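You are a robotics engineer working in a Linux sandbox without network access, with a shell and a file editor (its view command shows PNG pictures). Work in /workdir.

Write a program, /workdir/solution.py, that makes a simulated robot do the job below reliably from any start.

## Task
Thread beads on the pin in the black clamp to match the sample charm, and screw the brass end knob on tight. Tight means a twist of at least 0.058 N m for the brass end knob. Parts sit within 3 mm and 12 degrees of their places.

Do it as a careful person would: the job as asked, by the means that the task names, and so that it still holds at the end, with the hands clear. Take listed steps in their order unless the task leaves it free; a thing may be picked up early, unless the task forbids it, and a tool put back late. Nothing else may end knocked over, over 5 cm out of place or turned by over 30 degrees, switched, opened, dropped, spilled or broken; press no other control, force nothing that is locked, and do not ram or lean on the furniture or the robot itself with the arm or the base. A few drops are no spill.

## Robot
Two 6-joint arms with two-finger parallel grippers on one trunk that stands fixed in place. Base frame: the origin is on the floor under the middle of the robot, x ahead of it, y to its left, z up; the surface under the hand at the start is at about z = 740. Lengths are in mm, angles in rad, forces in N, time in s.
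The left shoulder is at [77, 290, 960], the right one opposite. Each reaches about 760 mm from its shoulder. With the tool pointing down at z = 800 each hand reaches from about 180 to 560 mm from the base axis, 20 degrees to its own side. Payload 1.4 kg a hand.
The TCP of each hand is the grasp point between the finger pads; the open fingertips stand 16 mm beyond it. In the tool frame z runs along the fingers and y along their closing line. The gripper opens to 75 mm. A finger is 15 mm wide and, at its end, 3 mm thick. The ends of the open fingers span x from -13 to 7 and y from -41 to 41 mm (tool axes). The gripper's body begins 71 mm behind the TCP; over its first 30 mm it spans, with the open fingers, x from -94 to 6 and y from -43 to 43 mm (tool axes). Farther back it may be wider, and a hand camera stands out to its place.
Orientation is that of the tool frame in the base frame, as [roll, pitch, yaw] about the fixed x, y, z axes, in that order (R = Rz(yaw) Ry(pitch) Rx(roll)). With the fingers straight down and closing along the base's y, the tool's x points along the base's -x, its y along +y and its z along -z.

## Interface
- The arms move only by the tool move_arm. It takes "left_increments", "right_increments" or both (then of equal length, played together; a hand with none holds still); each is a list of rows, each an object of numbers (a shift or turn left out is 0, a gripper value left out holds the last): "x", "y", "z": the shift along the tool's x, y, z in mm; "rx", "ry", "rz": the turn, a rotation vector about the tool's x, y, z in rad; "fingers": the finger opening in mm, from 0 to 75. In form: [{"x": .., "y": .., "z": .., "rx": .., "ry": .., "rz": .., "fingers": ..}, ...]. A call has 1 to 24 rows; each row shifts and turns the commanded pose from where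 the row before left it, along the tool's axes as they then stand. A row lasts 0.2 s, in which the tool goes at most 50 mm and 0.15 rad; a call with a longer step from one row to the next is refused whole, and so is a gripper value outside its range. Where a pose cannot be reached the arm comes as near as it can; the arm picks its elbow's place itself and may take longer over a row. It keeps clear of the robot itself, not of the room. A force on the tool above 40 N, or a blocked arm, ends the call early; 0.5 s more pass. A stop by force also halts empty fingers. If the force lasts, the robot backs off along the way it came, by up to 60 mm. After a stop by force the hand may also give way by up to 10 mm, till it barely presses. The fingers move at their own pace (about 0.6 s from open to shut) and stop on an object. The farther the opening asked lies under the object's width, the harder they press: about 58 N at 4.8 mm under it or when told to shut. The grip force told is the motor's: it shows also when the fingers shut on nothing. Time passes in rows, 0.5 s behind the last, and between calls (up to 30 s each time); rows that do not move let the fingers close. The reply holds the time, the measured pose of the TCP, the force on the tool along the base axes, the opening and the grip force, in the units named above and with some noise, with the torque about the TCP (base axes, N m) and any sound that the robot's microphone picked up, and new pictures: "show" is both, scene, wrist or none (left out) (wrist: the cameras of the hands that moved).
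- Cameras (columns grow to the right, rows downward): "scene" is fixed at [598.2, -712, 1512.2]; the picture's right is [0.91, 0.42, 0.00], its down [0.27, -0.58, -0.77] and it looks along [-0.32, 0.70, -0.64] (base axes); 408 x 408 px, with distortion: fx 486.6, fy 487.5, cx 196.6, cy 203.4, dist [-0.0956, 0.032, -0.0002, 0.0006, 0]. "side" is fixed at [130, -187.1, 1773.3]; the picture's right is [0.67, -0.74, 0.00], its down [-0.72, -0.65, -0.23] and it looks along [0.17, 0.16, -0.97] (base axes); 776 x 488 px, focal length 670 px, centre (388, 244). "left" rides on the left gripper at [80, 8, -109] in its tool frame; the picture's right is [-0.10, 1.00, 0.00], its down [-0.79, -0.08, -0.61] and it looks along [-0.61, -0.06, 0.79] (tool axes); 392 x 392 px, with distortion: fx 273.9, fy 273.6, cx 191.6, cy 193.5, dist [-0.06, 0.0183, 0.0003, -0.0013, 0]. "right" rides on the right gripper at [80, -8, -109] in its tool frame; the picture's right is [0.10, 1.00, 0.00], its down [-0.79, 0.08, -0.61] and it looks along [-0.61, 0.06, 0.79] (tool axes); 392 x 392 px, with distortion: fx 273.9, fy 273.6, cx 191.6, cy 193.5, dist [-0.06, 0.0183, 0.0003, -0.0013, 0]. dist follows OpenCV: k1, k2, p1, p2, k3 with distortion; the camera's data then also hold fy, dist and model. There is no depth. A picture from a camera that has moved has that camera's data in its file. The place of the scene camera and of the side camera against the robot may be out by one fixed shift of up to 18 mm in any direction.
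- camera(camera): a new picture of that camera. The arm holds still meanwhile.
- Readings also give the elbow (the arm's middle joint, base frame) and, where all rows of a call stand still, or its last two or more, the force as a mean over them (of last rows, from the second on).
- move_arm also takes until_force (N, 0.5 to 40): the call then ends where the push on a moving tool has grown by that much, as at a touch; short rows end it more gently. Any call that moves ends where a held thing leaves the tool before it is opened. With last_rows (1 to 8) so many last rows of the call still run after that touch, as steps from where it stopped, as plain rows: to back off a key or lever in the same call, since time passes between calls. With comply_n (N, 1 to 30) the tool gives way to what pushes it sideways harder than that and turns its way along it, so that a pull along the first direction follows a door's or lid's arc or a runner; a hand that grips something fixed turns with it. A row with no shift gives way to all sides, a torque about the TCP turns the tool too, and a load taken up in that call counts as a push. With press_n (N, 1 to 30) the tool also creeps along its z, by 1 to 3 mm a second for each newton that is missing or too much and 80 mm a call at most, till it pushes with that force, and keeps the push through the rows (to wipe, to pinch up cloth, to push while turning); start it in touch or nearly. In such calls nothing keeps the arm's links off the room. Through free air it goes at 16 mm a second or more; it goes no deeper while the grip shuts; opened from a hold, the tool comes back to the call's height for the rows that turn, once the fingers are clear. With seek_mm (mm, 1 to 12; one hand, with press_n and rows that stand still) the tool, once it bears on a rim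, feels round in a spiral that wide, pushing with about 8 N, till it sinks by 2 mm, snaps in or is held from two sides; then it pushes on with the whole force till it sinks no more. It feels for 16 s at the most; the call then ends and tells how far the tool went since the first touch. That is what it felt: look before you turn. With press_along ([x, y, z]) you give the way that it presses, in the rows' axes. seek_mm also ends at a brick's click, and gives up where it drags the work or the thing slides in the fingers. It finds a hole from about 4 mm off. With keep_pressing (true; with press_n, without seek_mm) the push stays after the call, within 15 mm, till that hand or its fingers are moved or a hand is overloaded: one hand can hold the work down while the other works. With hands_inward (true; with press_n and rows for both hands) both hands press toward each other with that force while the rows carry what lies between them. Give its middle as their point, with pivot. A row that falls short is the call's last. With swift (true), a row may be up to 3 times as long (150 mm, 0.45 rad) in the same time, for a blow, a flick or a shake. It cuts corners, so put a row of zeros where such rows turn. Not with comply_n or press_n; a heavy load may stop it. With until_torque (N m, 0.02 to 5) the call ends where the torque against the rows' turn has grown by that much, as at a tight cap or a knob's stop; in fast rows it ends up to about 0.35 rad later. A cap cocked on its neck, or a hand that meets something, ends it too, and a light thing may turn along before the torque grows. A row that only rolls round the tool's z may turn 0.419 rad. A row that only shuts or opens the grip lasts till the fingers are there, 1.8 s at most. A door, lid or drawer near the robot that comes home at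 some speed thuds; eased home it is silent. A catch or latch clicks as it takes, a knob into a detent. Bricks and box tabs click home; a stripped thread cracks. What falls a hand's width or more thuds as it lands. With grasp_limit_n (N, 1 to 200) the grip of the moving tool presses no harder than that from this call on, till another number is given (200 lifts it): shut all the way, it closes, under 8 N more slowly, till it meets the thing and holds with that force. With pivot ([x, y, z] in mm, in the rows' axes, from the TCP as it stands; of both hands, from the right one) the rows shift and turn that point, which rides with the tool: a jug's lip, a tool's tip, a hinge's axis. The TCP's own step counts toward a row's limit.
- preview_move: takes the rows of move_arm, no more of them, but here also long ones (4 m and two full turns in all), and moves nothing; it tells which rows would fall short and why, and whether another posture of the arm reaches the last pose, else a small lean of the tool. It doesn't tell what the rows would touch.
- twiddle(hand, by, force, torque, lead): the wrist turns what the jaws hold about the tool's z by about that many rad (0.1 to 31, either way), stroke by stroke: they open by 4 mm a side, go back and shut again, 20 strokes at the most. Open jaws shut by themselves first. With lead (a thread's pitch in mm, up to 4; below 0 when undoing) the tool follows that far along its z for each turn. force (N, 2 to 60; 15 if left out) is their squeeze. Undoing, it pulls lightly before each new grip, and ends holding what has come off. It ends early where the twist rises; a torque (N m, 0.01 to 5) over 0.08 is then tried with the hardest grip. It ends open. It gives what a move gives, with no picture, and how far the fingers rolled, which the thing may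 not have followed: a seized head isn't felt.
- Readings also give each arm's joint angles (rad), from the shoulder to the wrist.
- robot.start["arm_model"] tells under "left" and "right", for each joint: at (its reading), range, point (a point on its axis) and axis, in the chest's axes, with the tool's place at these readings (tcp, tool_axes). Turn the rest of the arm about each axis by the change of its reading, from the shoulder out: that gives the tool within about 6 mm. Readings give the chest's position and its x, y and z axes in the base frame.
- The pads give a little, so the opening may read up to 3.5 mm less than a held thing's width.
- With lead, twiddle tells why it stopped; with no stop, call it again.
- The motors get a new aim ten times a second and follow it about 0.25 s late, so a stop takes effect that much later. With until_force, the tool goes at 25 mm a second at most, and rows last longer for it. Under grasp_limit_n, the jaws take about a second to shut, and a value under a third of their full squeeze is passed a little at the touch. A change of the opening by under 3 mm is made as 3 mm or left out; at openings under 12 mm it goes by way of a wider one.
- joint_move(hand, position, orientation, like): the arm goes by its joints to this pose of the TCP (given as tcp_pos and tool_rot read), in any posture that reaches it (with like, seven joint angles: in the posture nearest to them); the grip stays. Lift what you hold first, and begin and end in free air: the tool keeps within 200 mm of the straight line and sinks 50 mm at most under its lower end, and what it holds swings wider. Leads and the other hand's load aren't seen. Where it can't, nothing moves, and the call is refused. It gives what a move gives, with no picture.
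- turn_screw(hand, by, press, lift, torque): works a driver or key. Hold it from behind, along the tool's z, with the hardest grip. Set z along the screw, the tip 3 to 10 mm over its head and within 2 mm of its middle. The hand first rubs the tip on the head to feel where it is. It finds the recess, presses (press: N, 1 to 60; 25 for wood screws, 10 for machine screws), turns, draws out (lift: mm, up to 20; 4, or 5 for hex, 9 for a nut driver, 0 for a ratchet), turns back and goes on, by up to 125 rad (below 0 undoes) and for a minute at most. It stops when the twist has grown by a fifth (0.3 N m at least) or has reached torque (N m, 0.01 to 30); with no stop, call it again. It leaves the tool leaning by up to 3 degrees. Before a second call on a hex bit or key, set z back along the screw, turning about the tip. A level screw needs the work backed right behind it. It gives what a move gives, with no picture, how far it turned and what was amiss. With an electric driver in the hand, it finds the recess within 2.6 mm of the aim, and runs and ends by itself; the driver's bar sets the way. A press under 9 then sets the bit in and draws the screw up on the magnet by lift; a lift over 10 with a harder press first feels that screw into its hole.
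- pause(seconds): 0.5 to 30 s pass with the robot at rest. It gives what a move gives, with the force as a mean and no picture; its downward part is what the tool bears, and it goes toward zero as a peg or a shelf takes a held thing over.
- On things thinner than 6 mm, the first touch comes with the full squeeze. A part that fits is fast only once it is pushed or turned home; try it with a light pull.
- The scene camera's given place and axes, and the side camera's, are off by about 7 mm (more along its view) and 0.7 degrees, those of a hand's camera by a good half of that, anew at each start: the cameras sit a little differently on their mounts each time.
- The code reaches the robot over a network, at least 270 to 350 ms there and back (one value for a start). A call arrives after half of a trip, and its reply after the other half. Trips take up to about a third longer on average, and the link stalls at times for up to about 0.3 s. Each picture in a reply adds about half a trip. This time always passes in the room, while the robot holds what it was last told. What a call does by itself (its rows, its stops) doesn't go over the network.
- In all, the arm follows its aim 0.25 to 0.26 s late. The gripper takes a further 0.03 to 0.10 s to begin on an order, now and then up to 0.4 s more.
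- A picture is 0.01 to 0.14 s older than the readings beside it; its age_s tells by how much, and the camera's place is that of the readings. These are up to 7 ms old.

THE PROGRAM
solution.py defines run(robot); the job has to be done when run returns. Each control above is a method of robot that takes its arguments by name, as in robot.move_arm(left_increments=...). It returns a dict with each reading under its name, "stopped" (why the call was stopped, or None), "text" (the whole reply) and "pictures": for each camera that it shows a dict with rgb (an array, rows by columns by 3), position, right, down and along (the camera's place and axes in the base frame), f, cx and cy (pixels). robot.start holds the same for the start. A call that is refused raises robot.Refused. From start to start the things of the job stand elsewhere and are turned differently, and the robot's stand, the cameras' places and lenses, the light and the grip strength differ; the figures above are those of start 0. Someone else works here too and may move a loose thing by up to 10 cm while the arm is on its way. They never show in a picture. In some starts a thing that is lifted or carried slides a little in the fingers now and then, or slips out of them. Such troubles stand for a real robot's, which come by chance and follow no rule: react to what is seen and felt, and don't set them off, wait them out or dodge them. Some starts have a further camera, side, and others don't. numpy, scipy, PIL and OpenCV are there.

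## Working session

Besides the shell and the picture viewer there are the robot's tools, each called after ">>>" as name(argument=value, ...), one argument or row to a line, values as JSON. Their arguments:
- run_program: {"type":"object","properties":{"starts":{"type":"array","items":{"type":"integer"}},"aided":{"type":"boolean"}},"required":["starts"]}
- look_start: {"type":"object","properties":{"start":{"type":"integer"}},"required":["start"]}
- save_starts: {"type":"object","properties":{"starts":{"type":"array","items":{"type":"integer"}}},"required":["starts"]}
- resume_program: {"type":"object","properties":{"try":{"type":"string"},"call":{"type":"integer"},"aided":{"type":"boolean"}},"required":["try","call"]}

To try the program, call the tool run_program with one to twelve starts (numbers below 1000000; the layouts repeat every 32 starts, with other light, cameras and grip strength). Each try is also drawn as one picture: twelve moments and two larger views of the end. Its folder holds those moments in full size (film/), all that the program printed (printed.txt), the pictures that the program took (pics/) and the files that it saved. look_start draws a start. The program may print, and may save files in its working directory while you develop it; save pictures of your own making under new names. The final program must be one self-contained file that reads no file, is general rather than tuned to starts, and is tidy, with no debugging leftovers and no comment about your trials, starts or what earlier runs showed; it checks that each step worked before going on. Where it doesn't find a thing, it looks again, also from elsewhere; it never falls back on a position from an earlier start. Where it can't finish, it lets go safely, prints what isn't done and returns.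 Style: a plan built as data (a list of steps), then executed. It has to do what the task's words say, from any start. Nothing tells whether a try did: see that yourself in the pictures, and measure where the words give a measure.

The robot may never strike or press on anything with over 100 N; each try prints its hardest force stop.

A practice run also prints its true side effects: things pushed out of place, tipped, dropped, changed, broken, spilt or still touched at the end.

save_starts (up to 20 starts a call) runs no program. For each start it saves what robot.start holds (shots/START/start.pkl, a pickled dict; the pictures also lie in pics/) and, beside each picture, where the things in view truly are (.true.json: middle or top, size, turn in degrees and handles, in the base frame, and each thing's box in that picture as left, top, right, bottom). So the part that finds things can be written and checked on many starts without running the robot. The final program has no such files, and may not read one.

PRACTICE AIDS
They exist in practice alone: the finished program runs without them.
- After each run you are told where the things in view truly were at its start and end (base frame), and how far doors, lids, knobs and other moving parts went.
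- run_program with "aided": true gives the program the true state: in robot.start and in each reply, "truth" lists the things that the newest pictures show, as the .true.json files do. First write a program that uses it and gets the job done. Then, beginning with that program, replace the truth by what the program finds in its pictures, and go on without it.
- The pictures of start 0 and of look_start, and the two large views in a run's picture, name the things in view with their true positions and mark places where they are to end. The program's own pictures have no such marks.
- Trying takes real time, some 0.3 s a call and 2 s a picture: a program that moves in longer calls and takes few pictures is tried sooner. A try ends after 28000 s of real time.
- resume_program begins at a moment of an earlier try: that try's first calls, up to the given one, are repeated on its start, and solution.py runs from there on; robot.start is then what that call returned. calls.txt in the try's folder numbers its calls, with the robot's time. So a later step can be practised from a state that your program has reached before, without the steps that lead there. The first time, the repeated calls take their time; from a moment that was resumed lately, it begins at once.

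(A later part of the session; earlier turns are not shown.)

```bash
cd /workdir/dev; cp final_solution.py ../solution.py; cp final_solution.py /tmp/solution_031.py; rm -rf /tmp/src_031; cp -r ../src /tmp/src_031; diff /tmp/solution_029.py ../solution.py
```

```text
703a704
> STRETCHED = deg(-50)                    # with a straighter elbow, the readings tell the camera's place less well
969a971
>         cost = cost + 2 * (options[:, 2] < STRETCHED)
1358c1360
< CROWDED = 3.0                                 # how much of the margin round things may be given up as a last resort
---
> CROWDED = 4.5                                 # how much of the margin round things may be given up as a last resort
1421c1423
<         yaws = deg(np.arange(-180, 180, 5))
---
>         yaws = deg(np.arange(-180, 180, 2 if askew else 5))
1632c1634
<     if sight(arm, part, 14, (4, 4, 1.5)) > 7:
---
>     if sight(arm, part, 14, (4, 4, 1.5)) > 7 and len(part.tried) < 3:
```

>>> run_program(
  starts=[177,182,161,162,163,164,166,167,168,169,170,176],
)

```text
start 177: the program ran to its end; ended at 243 s after 134 calls; force stops 0; side effects: none; picture: runs/031_start177/film.png
truly, at the start (base frame, mm): red round bead middle [662.0, -74.0, 749.0], turned -8.0 degrees; cream cube bead middle [421.0, -29.0, 748.0], turned -34.0 degrees; teal barrel bead middle [527.0, -277.0, 751.0], turned 59.0 degrees; yellow round bead middle [455.0, 21.0, 749.0], turned 78.0 degrees; blue cube bead middle [509.0, 223.0, 748.0], turned -121.0 degrees; cream round bead middle [624.0, -24.0, 749.0], turned -137.0 degrees; brass end knob middle [395.0, -237.0, 748.0], turned -46.0 degrees; blue barrel bead middle [535.0, -171.0, 759.0], turned -90.0 degrees; dark bead board middle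 [535.0, -195.0, 747.0], turned -90.0 degrees; charm pin middle [565.0, -30.0, 826.0], turned -90.0 degrees; red cube bead middle [487.0, 111.0, 756.0], turned -90.0 degrees; teal round bead middle [535.0, 111.0, 757.0], turned -90.0 degrees
truly, at the end (base frame, mm): red round bead middle [662.0, -74.0, 749.0], turned -8.0 degrees; cream cube bead middle [421.0, -29.0, 748.0], turned -34.0 degrees; teal barrel bead middle [527.0, -277.0, 751.0], turned 59.0 degrees; yellow round bead middle [455.0, 21.0, 749.0], turned 78.0 degrees; blue cube bead middle [509.0, 223.0, 748.0], turned -121.0 degrees; cream round bead middle [624.0, -24.0, 749.0], turned -137.0 degrees; brass end knob middle [395.0, -237.0, 748.0], turned -46.0 degrees; dark bead board middle [535.0, -195.0, 747.0], turned -90.0 degrees; blue barrel bead middle [535.0, -171.0, 759.0], turned -90.0 degrees; bearing cap middle [595.0, -492.0, 754.0], turned -90.0 degrees; red cube bead middle [487.0, 111.0, 756.0], turned -90.0 degrees; bearing cap middle [595.0, -537.0, 754.0], turned -90.0 degrees
Trouble at the step 'read the sample charm': the charm's knob is not in sight.
Trouble at the step 'read the sample charm': the charm's knob is not in sight.
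Trouble at the step 'read the sample charm': the charm's knob is not in sight.
Trouble at the step 'read the sample charm': the charm's knob is not in sight.
Trouble at the step 'read the sample charm': the charm's knob is not in sight.
Trouble at the step 'read the sample charm': the charm's knob is not in sight.
Not done: read the sample charm; make the charm.

start 182: the program ran to its end; ended at 1760 s after 1019 calls; force stops 0; side effects: none; picture: runs/031_start182/film.png
truly, at the start (base frame, mm): red round bead middle [481.0, -28.0, 749.0], turned -31.0 degrees; cream cube bead middle [547.0, 278.0, 748.0], turned 155.0 degrees; teal barrel bead middle [563.0, -129.0, 751.0], turned 5.0 degrees; yellow round bead middle [339.0, 276.0, 749.0], turned 79.0 degrees; blue cube bead middle [229.0, 141.0, 748.0], turned 11.0 degrees; cream round bead middle [259.0, -237.0, 749.0], turned -112.0 degrees; brass end knob middle [455.0, 161.0, 748.0], turned 103.0 degrees; charm pin middle [365.0, 20.0, 826.0], turned -90.0 degrees; teal round bead middle [335.0, 161.0, 757.0], turned -90.0 degrees; red cube bead middle [287.0, 161.0, 756.0], turned -90.0 degrees; blue barrel bead middle [335.0, -121.0, 759.0], turned -90.0 degrees; pale bead board middle [335.0, 185.0, 747.0], turned -90.0 degrees; dark bead board middle [335.0, -145.0, 747.0], turned -90.0 degrees; sample charm middle [483.0, 93.0, 825.0], turned -57.0 degrees
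truly, at the end (base frame, mm): red round bead middle [365.0, 20.0, 791.0], turned -46.0 degrees; cream cube bead middle [364.0, 21.0, 809.0], turned 109.0 degrees; teal barrel bead middle [365.0, 20.0, 828.0], turned 45.0 degrees; yellow round bead middle [364.0, 21.0, 848.0], turned 7.0 degrees; blue cube bead middle [364.0, 21.0, 866.0], turned 18.0 degrees; cream round bead middle [364.0, 21.0, 883.0], turned -110.0 degrees; brass end knob middle [364.0, 20.0, 901.0], turned -114.0 degrees; bearing cap middle [395.0, -442.0, 754.0], turned -90.0 degrees; bearing cap middle [395.0, -487.0, 754.0], turned -90.0 degrees; short bearing block middle [395.0, -532.0, 766.0], turned -90.0 degrees; pale bead board middle [335.0, 185.0, 747.0], turned -90.0 degrees; red cube bead middle [287.0, 161.0, 756.0], turned -90.0 degrees; short bearing block middle [395.0, -577.0, 766.0], turned -90.0 degrees; teal round bead middle [335.0, 161.0, 757.0], turned -90.0 degrees; tall bearing block middle [395.0, -622.0, 771.0], turned -90.0 degrees; dark bead board middle [335.0, -145.0, 747.0], turned -90.0 degrees
Trouble at the step 'screw the end knob on tight': the gold part is no longer where it was.
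The charm matches the sample and its knob is tight.

start 161: the program did not end by itself; ended at 120 s after 71 calls; force stops 0; side effects: none; picture: runs/031_start161/film.png
truly, at the start (base frame, mm): red round bead middle [573.0, -132.0, 749.0], turned 62.0 degrees; cream cube bead middle [274.0, 206.0, 748.0], turned 13.0 degrees; teal barrel bead middle [392.0, 8.0, 759.0], turned -178.0 degrees; yellow round bead middle [595.0, 96.0, 749.0], turned 25.0 degrees; blue cube bead middle [306.0, 70.0, 748.0], turned 124.0 degrees; cream round bead middle [506.0, 0.0, 749.0], turned -57.0 degrees; brass end knob middle [393.0, 87.0, 748.0], turned 31.0 degrees; red cube bead middle [387.0, 211.0, 756.0], turned -90.0 degrees; blue barrel bead middle [355.0, -35.0, 759.0], turned -55.0 degrees; dark bead board middle [369.0, -54.0, 747.0], turned -55.0 degrees; teal round bead middle [435.0, 211.0, 757.0], turned -90.0 degrees; charm pin middle [465.0, 70.0, 826.0], turned -90.0 degrees; pale bead board middle [435.0, 235.0, 747.0], turned -90.0 degrees; sample charm middle [577.0, 163.0, 825.0], turned -65.0 degrees; bearing cap middle [495.0, -392.0, 754.0], turned -90.0 degrees
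truly, at the end (base frame, mm): red round bead middle [573.0, -132.0, 749.0], turned 62.0 degrees; cream cube bead middle [274.0, 206.0, 748.0], turned 13.0 degrees; teal barrel bead middle [392.0, 8.0, 759.0], turned -178.0 degrees; yellow round bead middle [595.0, 96.0, 749.0], turned 25.0 degrees; blue cube bead middle [306.0, 70.0, 748.0], turned 124.0 degrees; cream round bead middle [506.0, 0.0, 749.0], turned -57.0 degrees; brass end knob middle [393.0, 87.0, 748.0], turned 31.0 degrees; charm pin middle [465.0, 70.0, 826.0], turned -90.0 degrees; blue barrel bead middle [355.0, -35.0, 759.0], turned -55.0 degrees; dark bead board middle [369.0, -54.0, 747.0], turned -55.0 degrees; sample charm middle [577.0, 163.0, 825.0], turned -65.0 degrees; teal round bead middle [435.0, 211.0, 757.0], turned -90.0 degrees; red cube bead middle [387.0, 211.0, 756.0], turned -90.0 degrees; pale bead board middle [435.0, 235.0, 747.0], turned -90.0 degrees; bearing cap middle [495.0, -392.0, 754.0], turned -90.0 degrees; bearing cap middle [495.0, -437.0, 754.0], turned -90.0 degrees

start 162: the program ran to its end; ended at 1843 s after 1089 calls; force stops 0; side effects: none; picture: runs/031_start162/film.png
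truly, at the start (base frame, mm): red round bead middle [493.0, 34.0, 749.0], turned 100.0 degrees; cream cube bead middle [499.0, 298.0, 748.0], turned 127.0 degrees; teal barrel bead middle [228.0, -73.0, 751.0], turned 10.0 degrees; yellow round bead middle [526.0, 127.0, 749.0], turned 47.0 degrees; blue cube bead middle [536.0, 78.0, 748.0], turned -109.0 degrees; cream round bead middle [403.0, -145.0, 749.0], turned 40.0 degrees; brass end knob middle [595.0, 87.0, 748.0], turned -36.0 degrees; charm pin middle [415.0, 120.0, 826.0], turned -90.0 degrees; blue barrel bead middle [385.0, -21.0, 759.0], turned -90.0 degrees; red cube bead middle [337.0, 261.0, 756.0], turned -90.0 degrees; dark bead board middle [385.0, -45.0, 747.0], turned -90.0 degrees; teal round bead middle [385.0, 261.0, 757.0], turned -90.0 degrees; pale bead board middle [385.0, 285.0, 747.0], turned -90.0 degrees; sample charm middle [513.0, 215.0, 825.0], turned -91.0 degrees; bearing cap middle [445.0, -342.0, 754.0], turned -90.0 degrees
truly, at the end (base frame, mm): red round bead middle [415.0, 121.0, 791.0], turned 54.0 degrees; cream cube bead middle [415.0, 121.0, 809.0], turned 31.0 degrees; teal barrel bead middle [415.0, 120.0, 828.0], turned 49.0 degrees; yellow round bead middle [414.0, 120.0, 848.0], turned 32.0 degrees; blue cube bead middle [414.0, 120.0, 866.0], turned -104.0 degrees; cream round bead middle [414.0, 120.0, 883.0], turned 39.0 degrees; brass end knob middle [415.0, 120.0, 901.0], turned 153.0 degrees; red cube bead middle [337.0, 261.0, 756.0], turned -90.0 degrees; teal round bead middle [385.0, 261.0, 757.0], turned -90.0 degrees; pale bead board middle [385.0, 285.0, 747.0], turned -90.0 degrees; short bearing block middle [445.0, -432.0, 766.0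], turned -90.0 degrees; bearing cap middle [445.0, -387.0, 754.0], turned -90.0 degrees; bearing cap middle [445.0, -342.0, 754.0], turned -90.0 degrees; short bearing block middle [445.0, -477.0, 766.0], turned -90.0 degrees; tall bearing block middle [445.0, -522.0, 771.0], turned -90.0 degrees; tall bearing block middle [445.0, -567.0, 771.0], turned -90.0 degrees
The charm matches the sample and its knob is tight.

start 163: the program ran to its end; ended at 1924 s after 1152 calls; force stops 0; side effects: none; picture: runs/031_start163/film.png
truly, at the start (base frame, mm): red round bead middle [327.0, -259.0, 749.0], turned -148.0 degrees; cream cube bead middle [419.0, 44.0, 748.0], turned 28.0 degrees; teal barrel bead middle [430.0, -285.0, 751.0], turned -140.0 degrees; yellow round bead middle [339.0, -72.0, 749.0], turned -178.0 degrees; blue cube bead middle [343.0, 40.0, 748.0], turned -146.0 degrees; cream round bead middle [532.0, -93.0, 749.0], turned -48.0 degrees; brass end knob middle [583.0, -273.0, 748.0], turned 19.0 degrees; red cube bead middle [387.0, 111.0, 756.0], turned -90.0 degrees; charm pin middle [465.0, -30.0, 826.0], turned -90.0 degrees; blue barrel bead middle [435.0, -171.0, 759.0], turned -90.0 degrees; dark bead board middle [435.0, -195.0, 747.0], turned -90.0 degrees; teal round bead middle [435.0, 111.0, 757.0], turned -90.0 degrees; pale bead board middle [435.0, 135.0, 747.0], turned -90.0 degrees; bearing cap middle [495.0, -492.0, 754.0], turned -90.0 degrees; bearing cap middle [495.0, -537.0, 754.0], turned -90.0 degrees; sample charm middle [630.0, -62.0, 825.0], turned -59.0 degrees
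truly, at the end (base frame, mm): red round bead middle [465.0, -30.0, 791.0], turned -138.0 degrees; cream cube bead middle [464.0, -30.0, 809.0], turned 62.0 degrees; teal barrel bead middle [464.0, -30.0, 828.0], turned -84.0 degrees; yellow round bead middle [464.0, -29.0, 848.0], turned -164.0 degrees; blue cube bead middle [464.0, -29.0, 866.0], turned -157.0 degrees; cream round bead middle [464.0, -30.0, 883.0], turned -20.0 degrees; brass end knob middle [465.0, -30.0, 901.0], turned -37.0 degrees; bearing cap middle [495.0, -492.0, 754.0], turned -90.0 degrees; dark bead board middle [435.0, -195.0, 747.0], turned -90.0 degrees; blue barrel bead middle [435.0, -171.0, 759.0], turned -90.0 degrees; bearing cap middle [495.0, -537.0, 754.0], turned -90.0 degrees; short bearing block middle [495.0, -582.0, 766.0], turned -90.0 degrees; red cube bead middle [387.0, 111.0, 756.0], turned -90.0 degrees; pale bead board middle [435.0, 135.0, 747.0], turned -90.0 degrees; teal round bead middle [435.0, 111.0, 757.0], turned -90.0 degrees; short bearing block middle [495.0, -627.0, 766.0], turned -90.0 degrees
Trouble at the step 'thread the blue cube bead': the blue part has been moved, and may have rolled over.
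The charm matches the sample and its knob is tight.

start 164: the program ran to its end; ended at 2246 s after 1347 calls; force stops 0; side effects: none; picture: runs/031_start164/film.png
truly, at the start (base frame, mm): red round bead middle [484.0, -304.0, 749.0], turned 141.0 degrees; cream cube bead middle [650.0, 116.0, 748.0], turned 25.0 degrees; teal barrel bead middle [333.0, -186.0, 751.0], turned 152.0 degrees; yellow round bead middle [447.0, 189.0, 757.0], turned -129.0 degrees; blue cube bead middle [486.0, 52.0, 748.0], turned 66.0 degrees; cream round bead middle [476.0, -108.0, 749.0], turned 175.0 degrees; brass end knob middle [619.0, -158.0, 748.0], turned 61.0 degrees; blue barrel bead middle [485.0, -171.0, 759.0], turned -90.0 degrees; dark bead board middle [485.0, -195.0, 747.0], turned -90.0 degrees; red cube bead middle [365.0, 156.0, 756.0], turned -110.0 degrees; charm pin middle [515.0, -30.0, 826.0], turned -90.0 degrees; pale bead board middle [419.0, 162.0, 747.0], turned -110.0 degrees; teal round bead middle [411.0, 140.0, 757.0], turned -110.0 degrees; bearing cap middle [545.0, -492.0, 754.0], turned -90.0 degrees
truly, at the end (base frame, mm): red round bead middle [516.0, -30.0, 791.0], turned 123.0 degrees; cream cube bead middle [516.0, -30.0, 809.0], turned 166.0 degrees; teal barrel bead middle [515.0, -30.0, 828.0], turned 49.0 degrees; yellow round bead middle [515.0, -30.0, 848.0], turned 46.0 degrees; blue cube bead middle [515.0, -30.0, 866.0], turned -142.0 degrees; cream round bead middle [515.0, -30.0, 883.0], turned -35.0 degrees; brass end knob middle [515.0, -30.0, 901.0], turned -136.0 degrees; red cube bead middle [366.0, 156.0, 756.0], turned -110.0 degrees; pale bead board middle [419.0, 162.0,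 747.0], turned -110.0 degrees; teal round bead middle [411.0, 140.0, 757.0], turned -110.0 degrees; dark bead board middle [485.0, -195.0, 747.0], turned -90.0 degrees; blue barrel bead middle [485.0, -171.0, 759.0], turned -90.0 degrees; bearing cap middle [545.0, -492.0, 754.0], turned -90.0 degrees; bearing cap middle [545.0, -537.0, 754.0], turned -90.0 degrees; short bearing block middle [545.0, -582.0, 766.0], turned -90.0 degrees; short bearing block middle [545.0, -627.0, 766.0], turned -90.0 degrees
The charm matches the sample and its knob is tight.

start 166: the program ran to its end; ended at 1700 s after 1007 calls; force stops 0; side effects: none; picture: runs/031_start166/film.png
truly, at the start (base frame, mm): red round bead middle [390.0, 13.0, 749.0], turned 36.0 degrees; cream cube bead middle [288.0, 335.0, 748.0], turned -49.0 degrees; teal barrel bead middle [281.0, -6.0, 751.0], turned 126.0 degrees; yellow round bead middle [263.0, 154.0, 749.0], turned -47.0 degrees; blue cube bead middle [347.0, 139.0, 748.0], turned -51.0 degrees; cream round bead middle [232.0, -107.0, 749.0], turned 35.0 degrees; brass end knob middle [260.0, 78.0, 748.0], turned 162.0 degrees; red cube bead middle [337.0, 211.0, 756.0], turned -90.0 degrees; teal round bead middle [385.0, 211.0, 757.0], turned -90.0 degrees; pale bead board middle [385.0, 235.0, 747.0], turned -90.0 degrees; blue barrel bead middle [385.0, -71.0, 759.0], turned -90.0 degrees; dark bead board middle [385.0, -95.0, 747.0], turned -90.0 degrees; charm pin middle [415.0, 70.0, 826.0], turned -90.0 degrees; sample charm middle [517.0, 43.0, 825.0], turned -59.0 degrees; bearing cap middle [445.0, -392.0, 754.0], turned -90.0 degrees
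truly, at the end (base frame, mm): red round bead middle [415.0, 70.0, 791.0], turned 62.0 degrees; cream cube bead middle [414.0, 70.0, 809.0], turned -64.0 degrees; teal barrel bead middle [415.0, 70.0, 828.0], turned 107.0 degrees; yellow round bead middle [414.0, 70.0, 848.0], turned -27.0 degrees; blue cube bead middle [414.0, 70.0, 866.0], turned -66.0 degrees; cream round bead middle [414.0, 70.0, 883.0], turned 75.0 degrees; brass end knob middle [415.0, 70.0, 901.0], turned 12.0 degrees; bearing cap middle [445.0, -392.0, 754.0], turned -90.0 degrees; red cube bead middle [337.0, 211.0, 756.0], turned -90.0 degrees; bearing cap middle [445.0, -437.0, 754.0], turned -90.0 degrees; short bearing block middle [445.0, -482.0, 766.0], turned -90.0 degrees; pale bead board middle [385.0, 235.0, 747.0], turned -90.0 degrees; teal round bead middle [385.0, 211.0, 757.0], turned -90.0 degrees; short bearing block middle [445.0, -527.0, 766.0], turned -90.0 degrees; tall bearing block middle [445.0, -572.0, 771.0], turned -90.0 degrees; tall bearing block middle [445.0, -617.0, 771.0], turned -90.0 degrees
The charm matches the sample and its knob is tight.

start 167: the program did not end by itself; ended at 140 s after 77 calls; force stops 0; side effects: none; picture: runs/031_start167/film.png
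truly, at the start (base frame, mm): red round bead middle [486.0, 74.0, 749.0], turned -57.0 degrees; cream cube bead middle [461.0, 349.0, 748.0], turned -102.0 degrees; teal barrel bead middle [575.0, -61.0, 751.0], turned 142.0 degrees; yellow round bead middle [421.0, 51.0, 749.0], turned 49.0 degrees; blue cube bead middle [290.0, 59.0, 748.0], turned -87.0 degrees; cream round bead middle [369.0, 187.0, 749.0], turned -23.0 degrees; brass end knob middle [525.0, 134.0, 748.0], turned 129.0 degrees; charm pin middle [415.0, 120.0, 826.0], turned -90.0 degrees; red cube bead middle [337.0, 261.0, 756.0], turned -90.0 degrees; blue barrel bead middle [385.0, -21.0, 759.0], turned -90.0 degrees; teal round bead middle [385.0, 261.0, 757.0], turned -90.0 degrees; dark bead board middle [385.0, -45.0, 747.0], turned -90.0 degrees; pale bead board middle [385.0, 285.0, 747.0], turned -90.0 degrees; sample charm middle [562.0, 218.0, 825.0], turned -87.0 degrees; bearing cap middle [445.0, -342.0, 754.0], turned -90.0 degrees; bearing cap middle [445.0, -387.0, 754.0], turned -90.0 degrees
truly, at the end (base frame, mm): red round bead middle [486.0, 74.0, 749.0], turned -57.0 degrees; cream cube bead middle [461.0, 349.0, 748.0], turned -102.0 degrees; teal barrel bead middle [575.0, -61.0, 751.0], turned 142.0 degrees; yellow round bead middle [421.0, 51.0, 749.0], turned 49.0 degrees; blue cube bead middle [290.0, 59.0, 748.0], turned -87.0 degrees; cream round bead middle [369.0, 187.0, 749.0], turned -23.0 degrees; brass end knob middle [525.0, 134.0, 748.0], turned 129.0 degrees; teal round bead middle [385.0, 261.0, 757.0], turned -90.0 degrees; red cube bead middle [337.0, 261.0, 756.0], turned -90.0 degrees; charm pin middle [415.0, 120.0, 826.0], turned -90.0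 degrees; pale bead board middle [385.0, 285.0, 747.0], turned -90.0 degrees; sample charm middle [562.0, 218.0, 825.0], turned -87.0 degrees; blue barrel bead middle [385.0, -21.0, 759.0], turned -90.0 degrees; dark bead board middle [385.0, -45.0, 747.0], turned -90.0 degrees; short bearing block middle [445.0, -432.0, 766.0], turned -90.0 degrees; bearing cap middle [445.0, -387.0, 754.0], turned -90.0 degrees

start 168: the program ran to its end; ended at 1843 s after 1072 calls; force stops 0; side effects: none; picture: runs/031_start168/film.png
truly, at the start (base frame, mm): red round bead middle [327.0, -240.0, 749.0], turned 175.0 degrees; cream cube bead middle [524.0, -59.0, 748.0], turned -44.0 degrees; teal barrel bead middle [573.0, -145.0, 751.0], turned 104.0 degrees; yellow round bead middle [533.0, 22.0, 749.0], turned -7.0 degrees; blue cube bead middle [351.0, 51.0, 748.0], turned -141.0 degrees; cream round bead middle [624.0, -149.0, 749.0], turned 66.0 degrees; brass end knob middle [282.0, -122.0, 748.0], turned -28.0 degrees; red cube bead middle [387.0, 111.0, 756.0], turned -90.0 degrees; blue barrel bead middle [435.0, -171.0, 759.0], turned -90.0 degrees; charm pin middle [465.0, -30.0, 826.0], turned -90.0 degrees; teal round bead middle [435.0, 111.0, 757.0], turned -90.0 degrees; dark bead board middle [435.0, -195.0, 747.0], turned -90.0 degrees; pale bead board middle [435.0, 135.0, 747.0], turned -90.0 degrees; sample charm middle [598.0, -32.0, 825.0], turned -113.0 degrees
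truly, at the end (base frame, mm): red round bead middle [465.0, -30.0, 791.0], turned -168.0 degrees; cream cube bead middle [464.0, -30.0, 809.0], turned -42.0 degrees; teal barrel bead middle [464.0, -30.0, 828.0], turned 131.0 degrees; yellow round bead middle [465.0, -30.0, 848.0], turned -119.0 degrees; blue cube bead middle [465.0, -30.0, 866.0], turned 141.0 degrees; cream round bead middle [465.0, -30.0, 883.0], turned -8.0 degrees; brass end knob middle [465.0, -30.0, 901.0], turned -146.0 degrees; bearing cap middle [495.0, -492.0, 754.0], turned -90.0 degrees; dark bead board middle [435.0, -195.0, 747.0], turned -90.0 degrees; blue barrel bead middle [435.0, -171.0, 759.0], turned -90.0 degrees; bearing cap middle [495.0, -537.0, 754.0], turned -90.0 degrees; red cube bead middle [387.0, 111.0, 756.0], turned -90.0 degrees; short bearing block middle [495.0, -582.0, 766.0], turned -90.0 degrees; pale bead board middle [435.0, 135.0, 747.0], turned -90.0 degrees; teal round bead middle [435.0, 111.0, 757.0], turned -90.0 degrees; short bearing block middle [495.0, -627.0, 766.0], turned -90.0 degrees
The charm matches the sample and its knob is tight.

start 169: the program ran to its end; ended at 2216 s after 1325 calls; force stops 0; side effects: none; picture: runs/031_start169/film.png
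truly, at the start (base frame, mm): red round bead middle [476.0, -11.0, 749.0], turned -117.0 degrees; cream cube bead middle [288.0, 201.0, 748.0], turned -133.0 degrees; teal barrel bead middle [301.0, 32.0, 751.0], turned -53.0 degrees; yellow round bead middle [267.0, -40.0, 749.0], turned -143.0 degrees; blue cube bead middle [493.0, -61.0, 748.0], turned -75.0 degrees; cream round bead middle [261.0, 32.0, 749.0], turned 13.0 degrees; brass end knob middle [602.0, -119.0, 748.0], turned -150.0 degrees; red cube bead middle [337.0, 111.0, 756.0], turned -90.0 degrees; teal round bead middle [385.0, 111.0, 757.0], turned -90.0 degrees; blue barrel bead middle [385.0, -171.0, 759.0], turned -90.0 degrees; pale bead board middle [385.0, 135.0, 747.0], turned -90.0 degrees; dark bead board middle [385.0, -195.0, 747.0], turned -90.0 degrees; charm pin middle [415.0, -30.0, 826.0], turned -90.0 degrees; sample charm middle [553.0, -8.0, 825.0], turned -71.0 degrees
truly, at the end (base frame, mm): red round bead middle [415.0, -31.0, 791.0], turned -123.0 degrees; cream cube bead middle [414.0, -30.0, 809.0], turned -116.0 degrees; teal barrel bead middle [415.0, -30.0, 828.0], turned -33.0 degrees; yellow round bead middle [414.0, -30.0, 848.0], turned -118.0 degrees; blue cube bead middle [414.0, -30.0, 866.0], turned -121.0 degrees; cream round bead middle [414.0, -30.0, 883.0], turned -8.0 degrees; brass end knob middle [415.0, -30.0, 901.0], turned 130.0 degrees; bearing cap middle [445.0, -492.0, 754.0], turned -90.0 degrees; bearing cap middle [445.0, -537.0, 754.0], turned -90.0 degrees; dark bead board middle [385.0, -195.0, 747.0], turned -90.0 degrees; blue barrel bead middle [385.0, -171.0, 759.0], turned -90.0 degrees; short bearing block middle [445.0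, -582.0, 766.0], turned -90.0 degrees; red cube bead middle [337.0, 111.0, 756.0], turned -90.0 degrees; short bearing block middle [445.0, -627.0, 766.0], turned -90.0 degrees; pale bead board middle [385.0, 135.0, 747.0], turned -90.0 degrees; teal round bead middle [385.0, 111.0, 757.0], turned -90.0 degrees
Trouble at the step 'thread the cream round bead': the pin does not go into the hole.
Trouble at the step 'screw the end knob on tight': the pin does not go into the hole.
The charm matches the sample and its knob is tight.

start 170: the program ran to its end; ended at 2150 s after 1290 calls; force stops 0; side effects: none; picture: runs/031_start170/film.png
truly, at the start (base frame, mm): red round bead middle [533.0, -207.0, 749.0], turned -143.0 degrees; cream cube bead middle [577.0, 276.0, 748.0], turned 108.0 degrees; teal barrel bead middle [359.0, -194.0, 759.0], turned -170.0 degrees; yellow round bead middle [278.0, 212.0, 749.0], turned 19.0 degrees; blue cube bead middle [401.0, 55.0, 748.0], turned 6.0 degrees; cream round bead middle [335.0, -59.0, 749.0], turned -50.0 degrees; brass end knob middle [529.0, -100.0, 748.0], turned -153.0 degrees; blue barrel bead middle [379.0, -144.0, 759.0], turned -102.0 degrees; dark bead board middle [375.0, -168.0, 747.0], turned -102.0 degrees; charm pin middle [465.0, 20.0, 826.0], turned -90.0 degrees; red cube bead middle [387.0, 161.0, 756.0], turned -90.0 degrees; teal round bead middle [435.0, 161.0, 757.0], turned -90.0 degrees; pale bead board middle [435.0, 185.0, 747.0], turned -90.0 degrees; bearing cap middle [495.0, -442.0, 754.0], turned -90.0 degrees; sample charm middle [589.0, -30.0, 825.0], turned -115.0 degrees; bearing cap middle [495.0, -487.0, 754.0], turned -90.0 degrees
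truly, at the end (base frame, mm): red round bead middle [466.0, 20.0, 791.0], turned -86.0 degrees; cream cube bead middle [465.0, 19.0, 809.0], turned 20.0 degrees; teal barrel bead middle [465.0, 20.0, 828.0], turned -137.0 degrees; yellow round bead middle [465.0, 20.0, 848.0], turned -30.0 degrees; blue cube bead middle [465.0, 20.0, 866.0], turned 66.0 degrees; cream round bead middle [465.0, 20.0, 883.0], turned -67.0 degrees; brass end knob middle [465.0, 20.0, 901.0], turned 111.0 degrees; bearing cap middle [495.0, -442.0, 754.0], turned -90.0 degrees; red cube bead middle [387.0, 161.0, 756.0], turned -90.0 degrees; dark bead board middle [375.0, -168.0, 747.0], turned -102.0 degrees; bearing cap middle [495.0, -487.0, 754.0], turned -90.0 degrees; blue barrel bead middle [380.0, -144.0, 759.0], turned -102.0 degrees; short bearing block middle [495.0, -532.0, 766.0], turned -90.0 degrees; pale bead board middle [435.0, 185.0, 747.0], turned -90.0 degrees; teal round bead middle [435.0, 161.0, 757.0], turned -90.0 degrees; short bearing block middle [495.0, -577.0, 766.0], turned -90.0 degrees
Trouble at the step 'thread the gold round bead': the pin does not go into the hole.
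The charm matches the sample and its knob is tight.

start 176: the program ran to its end; ended at 2578 s after 1580 calls; force stops 0; side effects: none; picture: runs/031_start176/film.png
truly, at the start (base frame, mm): red round bead middle [626.0, -125.0, 750.0], turned 24.0 degrees; cream cube bead middle [383.0, 281.0, 748.0], turned -10.0 degrees; teal barrel bead middle [420.0, -117.0, 751.0], turned -110.0 degrees; yellow round bead middle [361.0, 43.0, 749.0], turned -49.0 degrees; blue cube bead middle [589.0, 207.0, 748.0], turned 64.0 degrees; cream round bead middle [578.0, -29.0, 757.0], turned 72.0 degrees; brass end knob middle [431.0, 102.0, 748.0], turned -16.0 degrees; red cube bead middle [437.0, 261.0, 756.0], turned -90.0 degrees; charm pin middle [515.0, 120.0, 826.0], turned -90.0 degrees; teal round bead middle [485.0, 261.0, 757.0], turned -90.0 degrees; pale bead board middle [485.0, 285.0, 747.0], turned -90.0 degrees; dark bead board middle [545.0, -5.0, 747.0], turned -100.0 degrees; blue barrel bead middle [549.0, 19.0, 759.0], turned -100.0 degrees; bearing cap middle [545.0, -342.0, 754.0], turned -90.0 degrees; sample charm middle [627.0, 130.0, 825.0], turned -76.0 degrees; bearing cap middle [545.0, -387.0, 754.0], turned -90.0 degrees
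truly, at the end (base frame, mm): red round bead middle [515.0, 120.0, 791.0], turned -115.0 degrees; cream cube bead middle [514.0, 120.0, 809.0], turned -48.0 degrees; teal barrel bead middle [514.0, 120.0, 828.0], turned -128.0 degrees; yellow round bead middle [514.0, 120.0, 848.0], turned -91.0 degrees; blue cube bead middle [514.0, 120.0, 866.0], turned 25.0 degrees; cream round bead middle [514.0, 120.0, 883.0], turned 133.0 degrees; brass end knob middle [515.0, 120.0, 901.0], turned -142.0 degrees; red cube bead middle [437.0, 261.0, 756.0], turned -90.0 degrees; teal round bead middle [485.0, 261.0, 757.0], turned -90.0 degrees; pale bead board middle [485.0, 285.0, 747.0], turned -90.0 degrees; short bearing block middle [545.0, -432.0, 766.0], turned -90.0 degrees; bearing cap middle [545.0, -387.0, 754.0], turned -90.0 degrees; bearing cap middle [545.0, -342.0, 754.0], turned -90.0 degrees; short bearing block middle [545.0, -477.0, 766.0], turned -90.0 degrees; tall bearing block middle [545.0, -522.0, 771.0], turned -90.0 degrees; tall bearing block middle [545.0, -567.0, 771.0], turned -90.0 degrees
Trouble at the step 'thread the cream round bead': the cream part has been moved, and may have rolled over.
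The charm matches the sample and its knob is tight.
```

```bash
cd /workdir/runs; for s in 161 167 177; do echo "== $s"; ls 031_start$s | tr '\n' ' '; echo; echo "-- printed"; tail -20 031_start$s/printed.txt; echo "-- calls"; tail -6 031_start$s/calls.txt | cut -c1-260; ls 031_start$s/pics | wc -l; ls -l --time-style=full-iso 031_start$s/pics | tail -2; done; free -m; nproc; ls -ld --time-style=full-iso 031_*; diff ../solution.py /tmp/solution_031.py && echo same
```

```text
== 161
calls.txt film film.png pics printed.txt solution.py 
-- printed
-- calls
66 112.0 s move_arm
67 112.3 s camera
68 113.9 s move_arm
69 114.2 s camera
70 119.2 s move_arm
71 119.5 s camera
74
-rw-r--r-- 1 agent agent    271 1970-01-01 00:00:00.000000000 +0000 090_left.json
-rw-r--r-- 1 agent agent 175889 1970-01-01 00:00:00.000000000 +0000 090_left.png
== 167
calls.txt film film.png pics printed.txt solution.py 
-- printed
-- calls
72 131.9 s move_arm
73 132.2 s camera
74 134.8 s move_arm
75 135.1 s camera
76 139.4 s move_arm
77 139.8 s camera
80
-rw-r--r-- 1 agent agent    269 1970-01-01 00:00:00.000000000 +0000 098_left.json
-rw-r--r-- 1 agent agent 208794 1970-01-01 00:00:00.000000000 +0000 098_left.png
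== 177
calls.txt film film.png pics printed.txt solution.py 
-- printed
Trouble at the step 'read the sample charm': the charm's knob is not in sight.
Trouble at the step 'read the sample charm': the charm's knob is not in sight.
Trouble at the step 'read the sample charm': the charm's knob is not in sight.
Trouble at the step 'read the sample charm': the charm's knob is not in sight.
Trouble at the step 'read the sample charm': the charm's knob is not in sight.
Trouble at the step 'read the sample charm': the charm's knob is not in sight.
Not done: read the sample charm; make the charm.
-- calls
129 233.3 s camera
130 235.0 s pause
131 236.1 s joint_move
132 237.4 s pause
133 238.5 s joint_move
134 242.4 s move_arm
108
-rw-r--r-- 1 agent agent    273 1970-01-01 00:00:00.000000000 +0000 158_right.json
-rw-r--r-- 1 agent agent 180672 1970-01-01 00:00:00.000000000 +0000 158_right.png
               total        used        free      shared  buff/cache   available
Mem:            3984         325        3718          13         128        3659
Swap:              0           0           0
2
drwxr-xr-x 4 agent agent 4096 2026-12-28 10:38:06.774177101 +0000 031_start161
drwxr-xr-x 4 agent agent 4096 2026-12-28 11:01:09.554235425 +0000 031_start162
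drwxr-xr-x 4 agent agent 4096 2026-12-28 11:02:45.226239460 +0000 031_start163
drwxr-xr-x 4 agent agent 4096 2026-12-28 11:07:39.738251882 +0000 031_start164
drwxr-xr-x 4 agent agent 4096 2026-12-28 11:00:37.602234077 +0000 031_start166
drwxr-xr-x 4 agent agent 4096 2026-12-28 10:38:54.718179124 +0000 031_start167
drwxr-xr-x 4 agent agent 4096 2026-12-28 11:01:10.690235473 +0000 031_start168
drwxr-xr-x 4 agent agent 4096 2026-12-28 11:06:08.658248040 +0000 031_start169
drwxr-xr-x 4 agent agent 4096 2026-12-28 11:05:39.930246829 +0000 031_start170
drwxr-xr-x 4 agent agent 4096 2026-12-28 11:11:02.782260446 +0000 031_start176
drwxr-xr-x 4 agent agent 4096 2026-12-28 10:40:03.886182041 +0000 031_start177
drwxr-xr-x 4 agent agent 4096 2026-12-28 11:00:57.074234898 +0000 031_start182
same
```

```bash
cd /workdir; cat dev/off.py; sed -n '/^def read_charm/,$p' src/f_fit.py
```

```text
"""offline helpers"""
import core as C, numpy as np, glob, cv2, pickle, time
from data import loadpic, truth, start
np.set_printoptions(precision=2,suppress=True,linewidth=200)
class Fake:
    def __init__(s,n): s.start=start(n%32)
def arms(n):
    r=Fake(n); return [C.Arm(r,h) for h in C.SIDES]
def views(run,A,sel=slice(1,None)):
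    V=[]
    for a in A:
        for f in sorted(glob.glob(f'{run}/pics/*_{a.name}.png'))[sel]:
            v=C.View(a,loadpic(f)); moved=v.joints-a.joints; a.play=np.clip(a.play-moved,-C.PLAY,C.PLAY); a.joints=v.joints.copy(); v.joints=v.joints+a.play; a_play=a.play; a.play=np.zeros(6); V.append(v)
    return V
COL=dict(red=(255,0,0),teal=(0,255,200),blue=(0,0,255),gold=(255,255,0),cream=(255,0,255))
def draw(v,k=1):
    im=v.rgb.astype(np.uint8).copy()
    cs=cv2.findContours(v.hand_mask(0).astype(np.uint8),cv2.RETR_LIST,cv2.CHAIN_APPROX_NONE)[0]; cv2.drawContours(im,cs,-1,(0,255,0),1)
    for b in v.blobs: cv2.circle(im,tuple(int(x) for x in b.pixel),14,COL[b.colour],1)
    return im
def mont(ims,n,f='/workdir/dev/m.png',k=1):
    ims=[cv2.resize(i,None,fx=k,fy=k,interpolation=cv2.INTER_CUBIC) for i in ims]
    h=max(i.shape[0] for i in ims); w=max(i.shape[1] for i in ims)
    ims=[np.pad(i,((0,h-i.shape[0]),(0,w-i.shape[1]),(0,0))) for i in ims]
    while len(ims)%n: ims.append(ims[0]*0)
    cv2.imwrite(f,np.vstack([np.hstack(ims[i:i+n]) for i in range(0,len(ims),n)])[...,::-1])
def load(run):
    """arms, world, views of a trial that used dev/trial.py"""
    run=f'/workdir/runs/{run}' if not run.startswith('/') else run
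    L=pickle.load(open(run+'/log.pkl','rb')); s=int(run.split('start')[1]); A=arms(s); by={a.name:a for a in A}
    files=[f for f in sorted(glob.glob(run+'/pics/*.png'),key=lambda f:int(f.split('/')[-1].split('_')[0])) if f.endswith(('left.png','right.png')) and not f.split('/')[-1].startswith('000')]
    files=files[-len(L['views']):]
    V=[]
    for n,(p,ax) in L.get('mounts',{}).items(): by[n].camera_place,by[n].camera_axes=p,ax
    for f,m in zip(files,L['views']):
        a=by[m['arm']]; v=C.View(a,loadpic(f)); v.joints=m['joints']; v.opening=m['opening']; v.tag=m['tag']; v.meta=m; v.file=f; V.append(v)
        a.errors=m['errors']; a.table_tint=m['tint']
    for a in A:
        own=[v for v in V if v.arm is a][:10]
        if a.table_tint is None and own: a.table_tint=C.table_tint(own)
    W=C.World(A); W.pin,W.sample,W.boards=L['pin'],L['sample'],L['boards']
    return A,W,V,L
def crop(v,p,r=30,k=4,im=None):
    u=v.project(np.array(p,float)); im=v.rgb if im is None else im
    return cv2.resize(cv2.getRectSubPix(im.astype(np.uint8),(2*r,2*r),(float(u[0]),float(u[1]))),None,fx=k,fy=k,interpolation=cv2.INTER_CUBIC)
def read_charm(views, knob):
    """The colours and shapes of the beads under a charm's knob, from the bottom up; the knob is near that place."""
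    spots = [colour_spot(view, "gold", knob, 20) for view in views]
    if min(fill for _, fill in spots) < 0.1:
        raise Trouble("the charm's knob is not in sight")
    places = [place_in(view, KNOB, moved_to(view, knob, pixel), np.eye(3), 4, "gold")[0]
              for view, (pixel, _) in zip(views, spots)]
    tops, room, beads = np.array(places) - KNOB.below * UP, knob[2] - KNOB.below - COLLAR, []
    while room > CUBE.below:
        shown = np.mean([front_colours(view, top - 9 * UP) for view, top in zip(views, tops)], axis=0)
        colour = COLOURS[shown.argmax()] if shown.max() > 0.4 else "cream"      # which may burn out to white
        fits = {shape: [flank_fit(view, shape, top - shape.above * UP, colour) for view, top in zip(views, tops)]
                for shape in BEAD_SHAPES}
        faults = {shape: np.mean([fault for _, fault in fit]) for shape, fit in fits.items()}
        shape = min(faults, key=faults.get)
        if faults[shape] > 0.4:
            raise Trouble("a bead of the charm does not show clearly")
        beads.insert(0, (colour, shape))
        middles = (np.array([place for place, _ in fits[shape]]) + tops - shape.above * UP) / 2
        tops = middles - shape.below * UP
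        room -= shape.above + shape.below
    return beads
```

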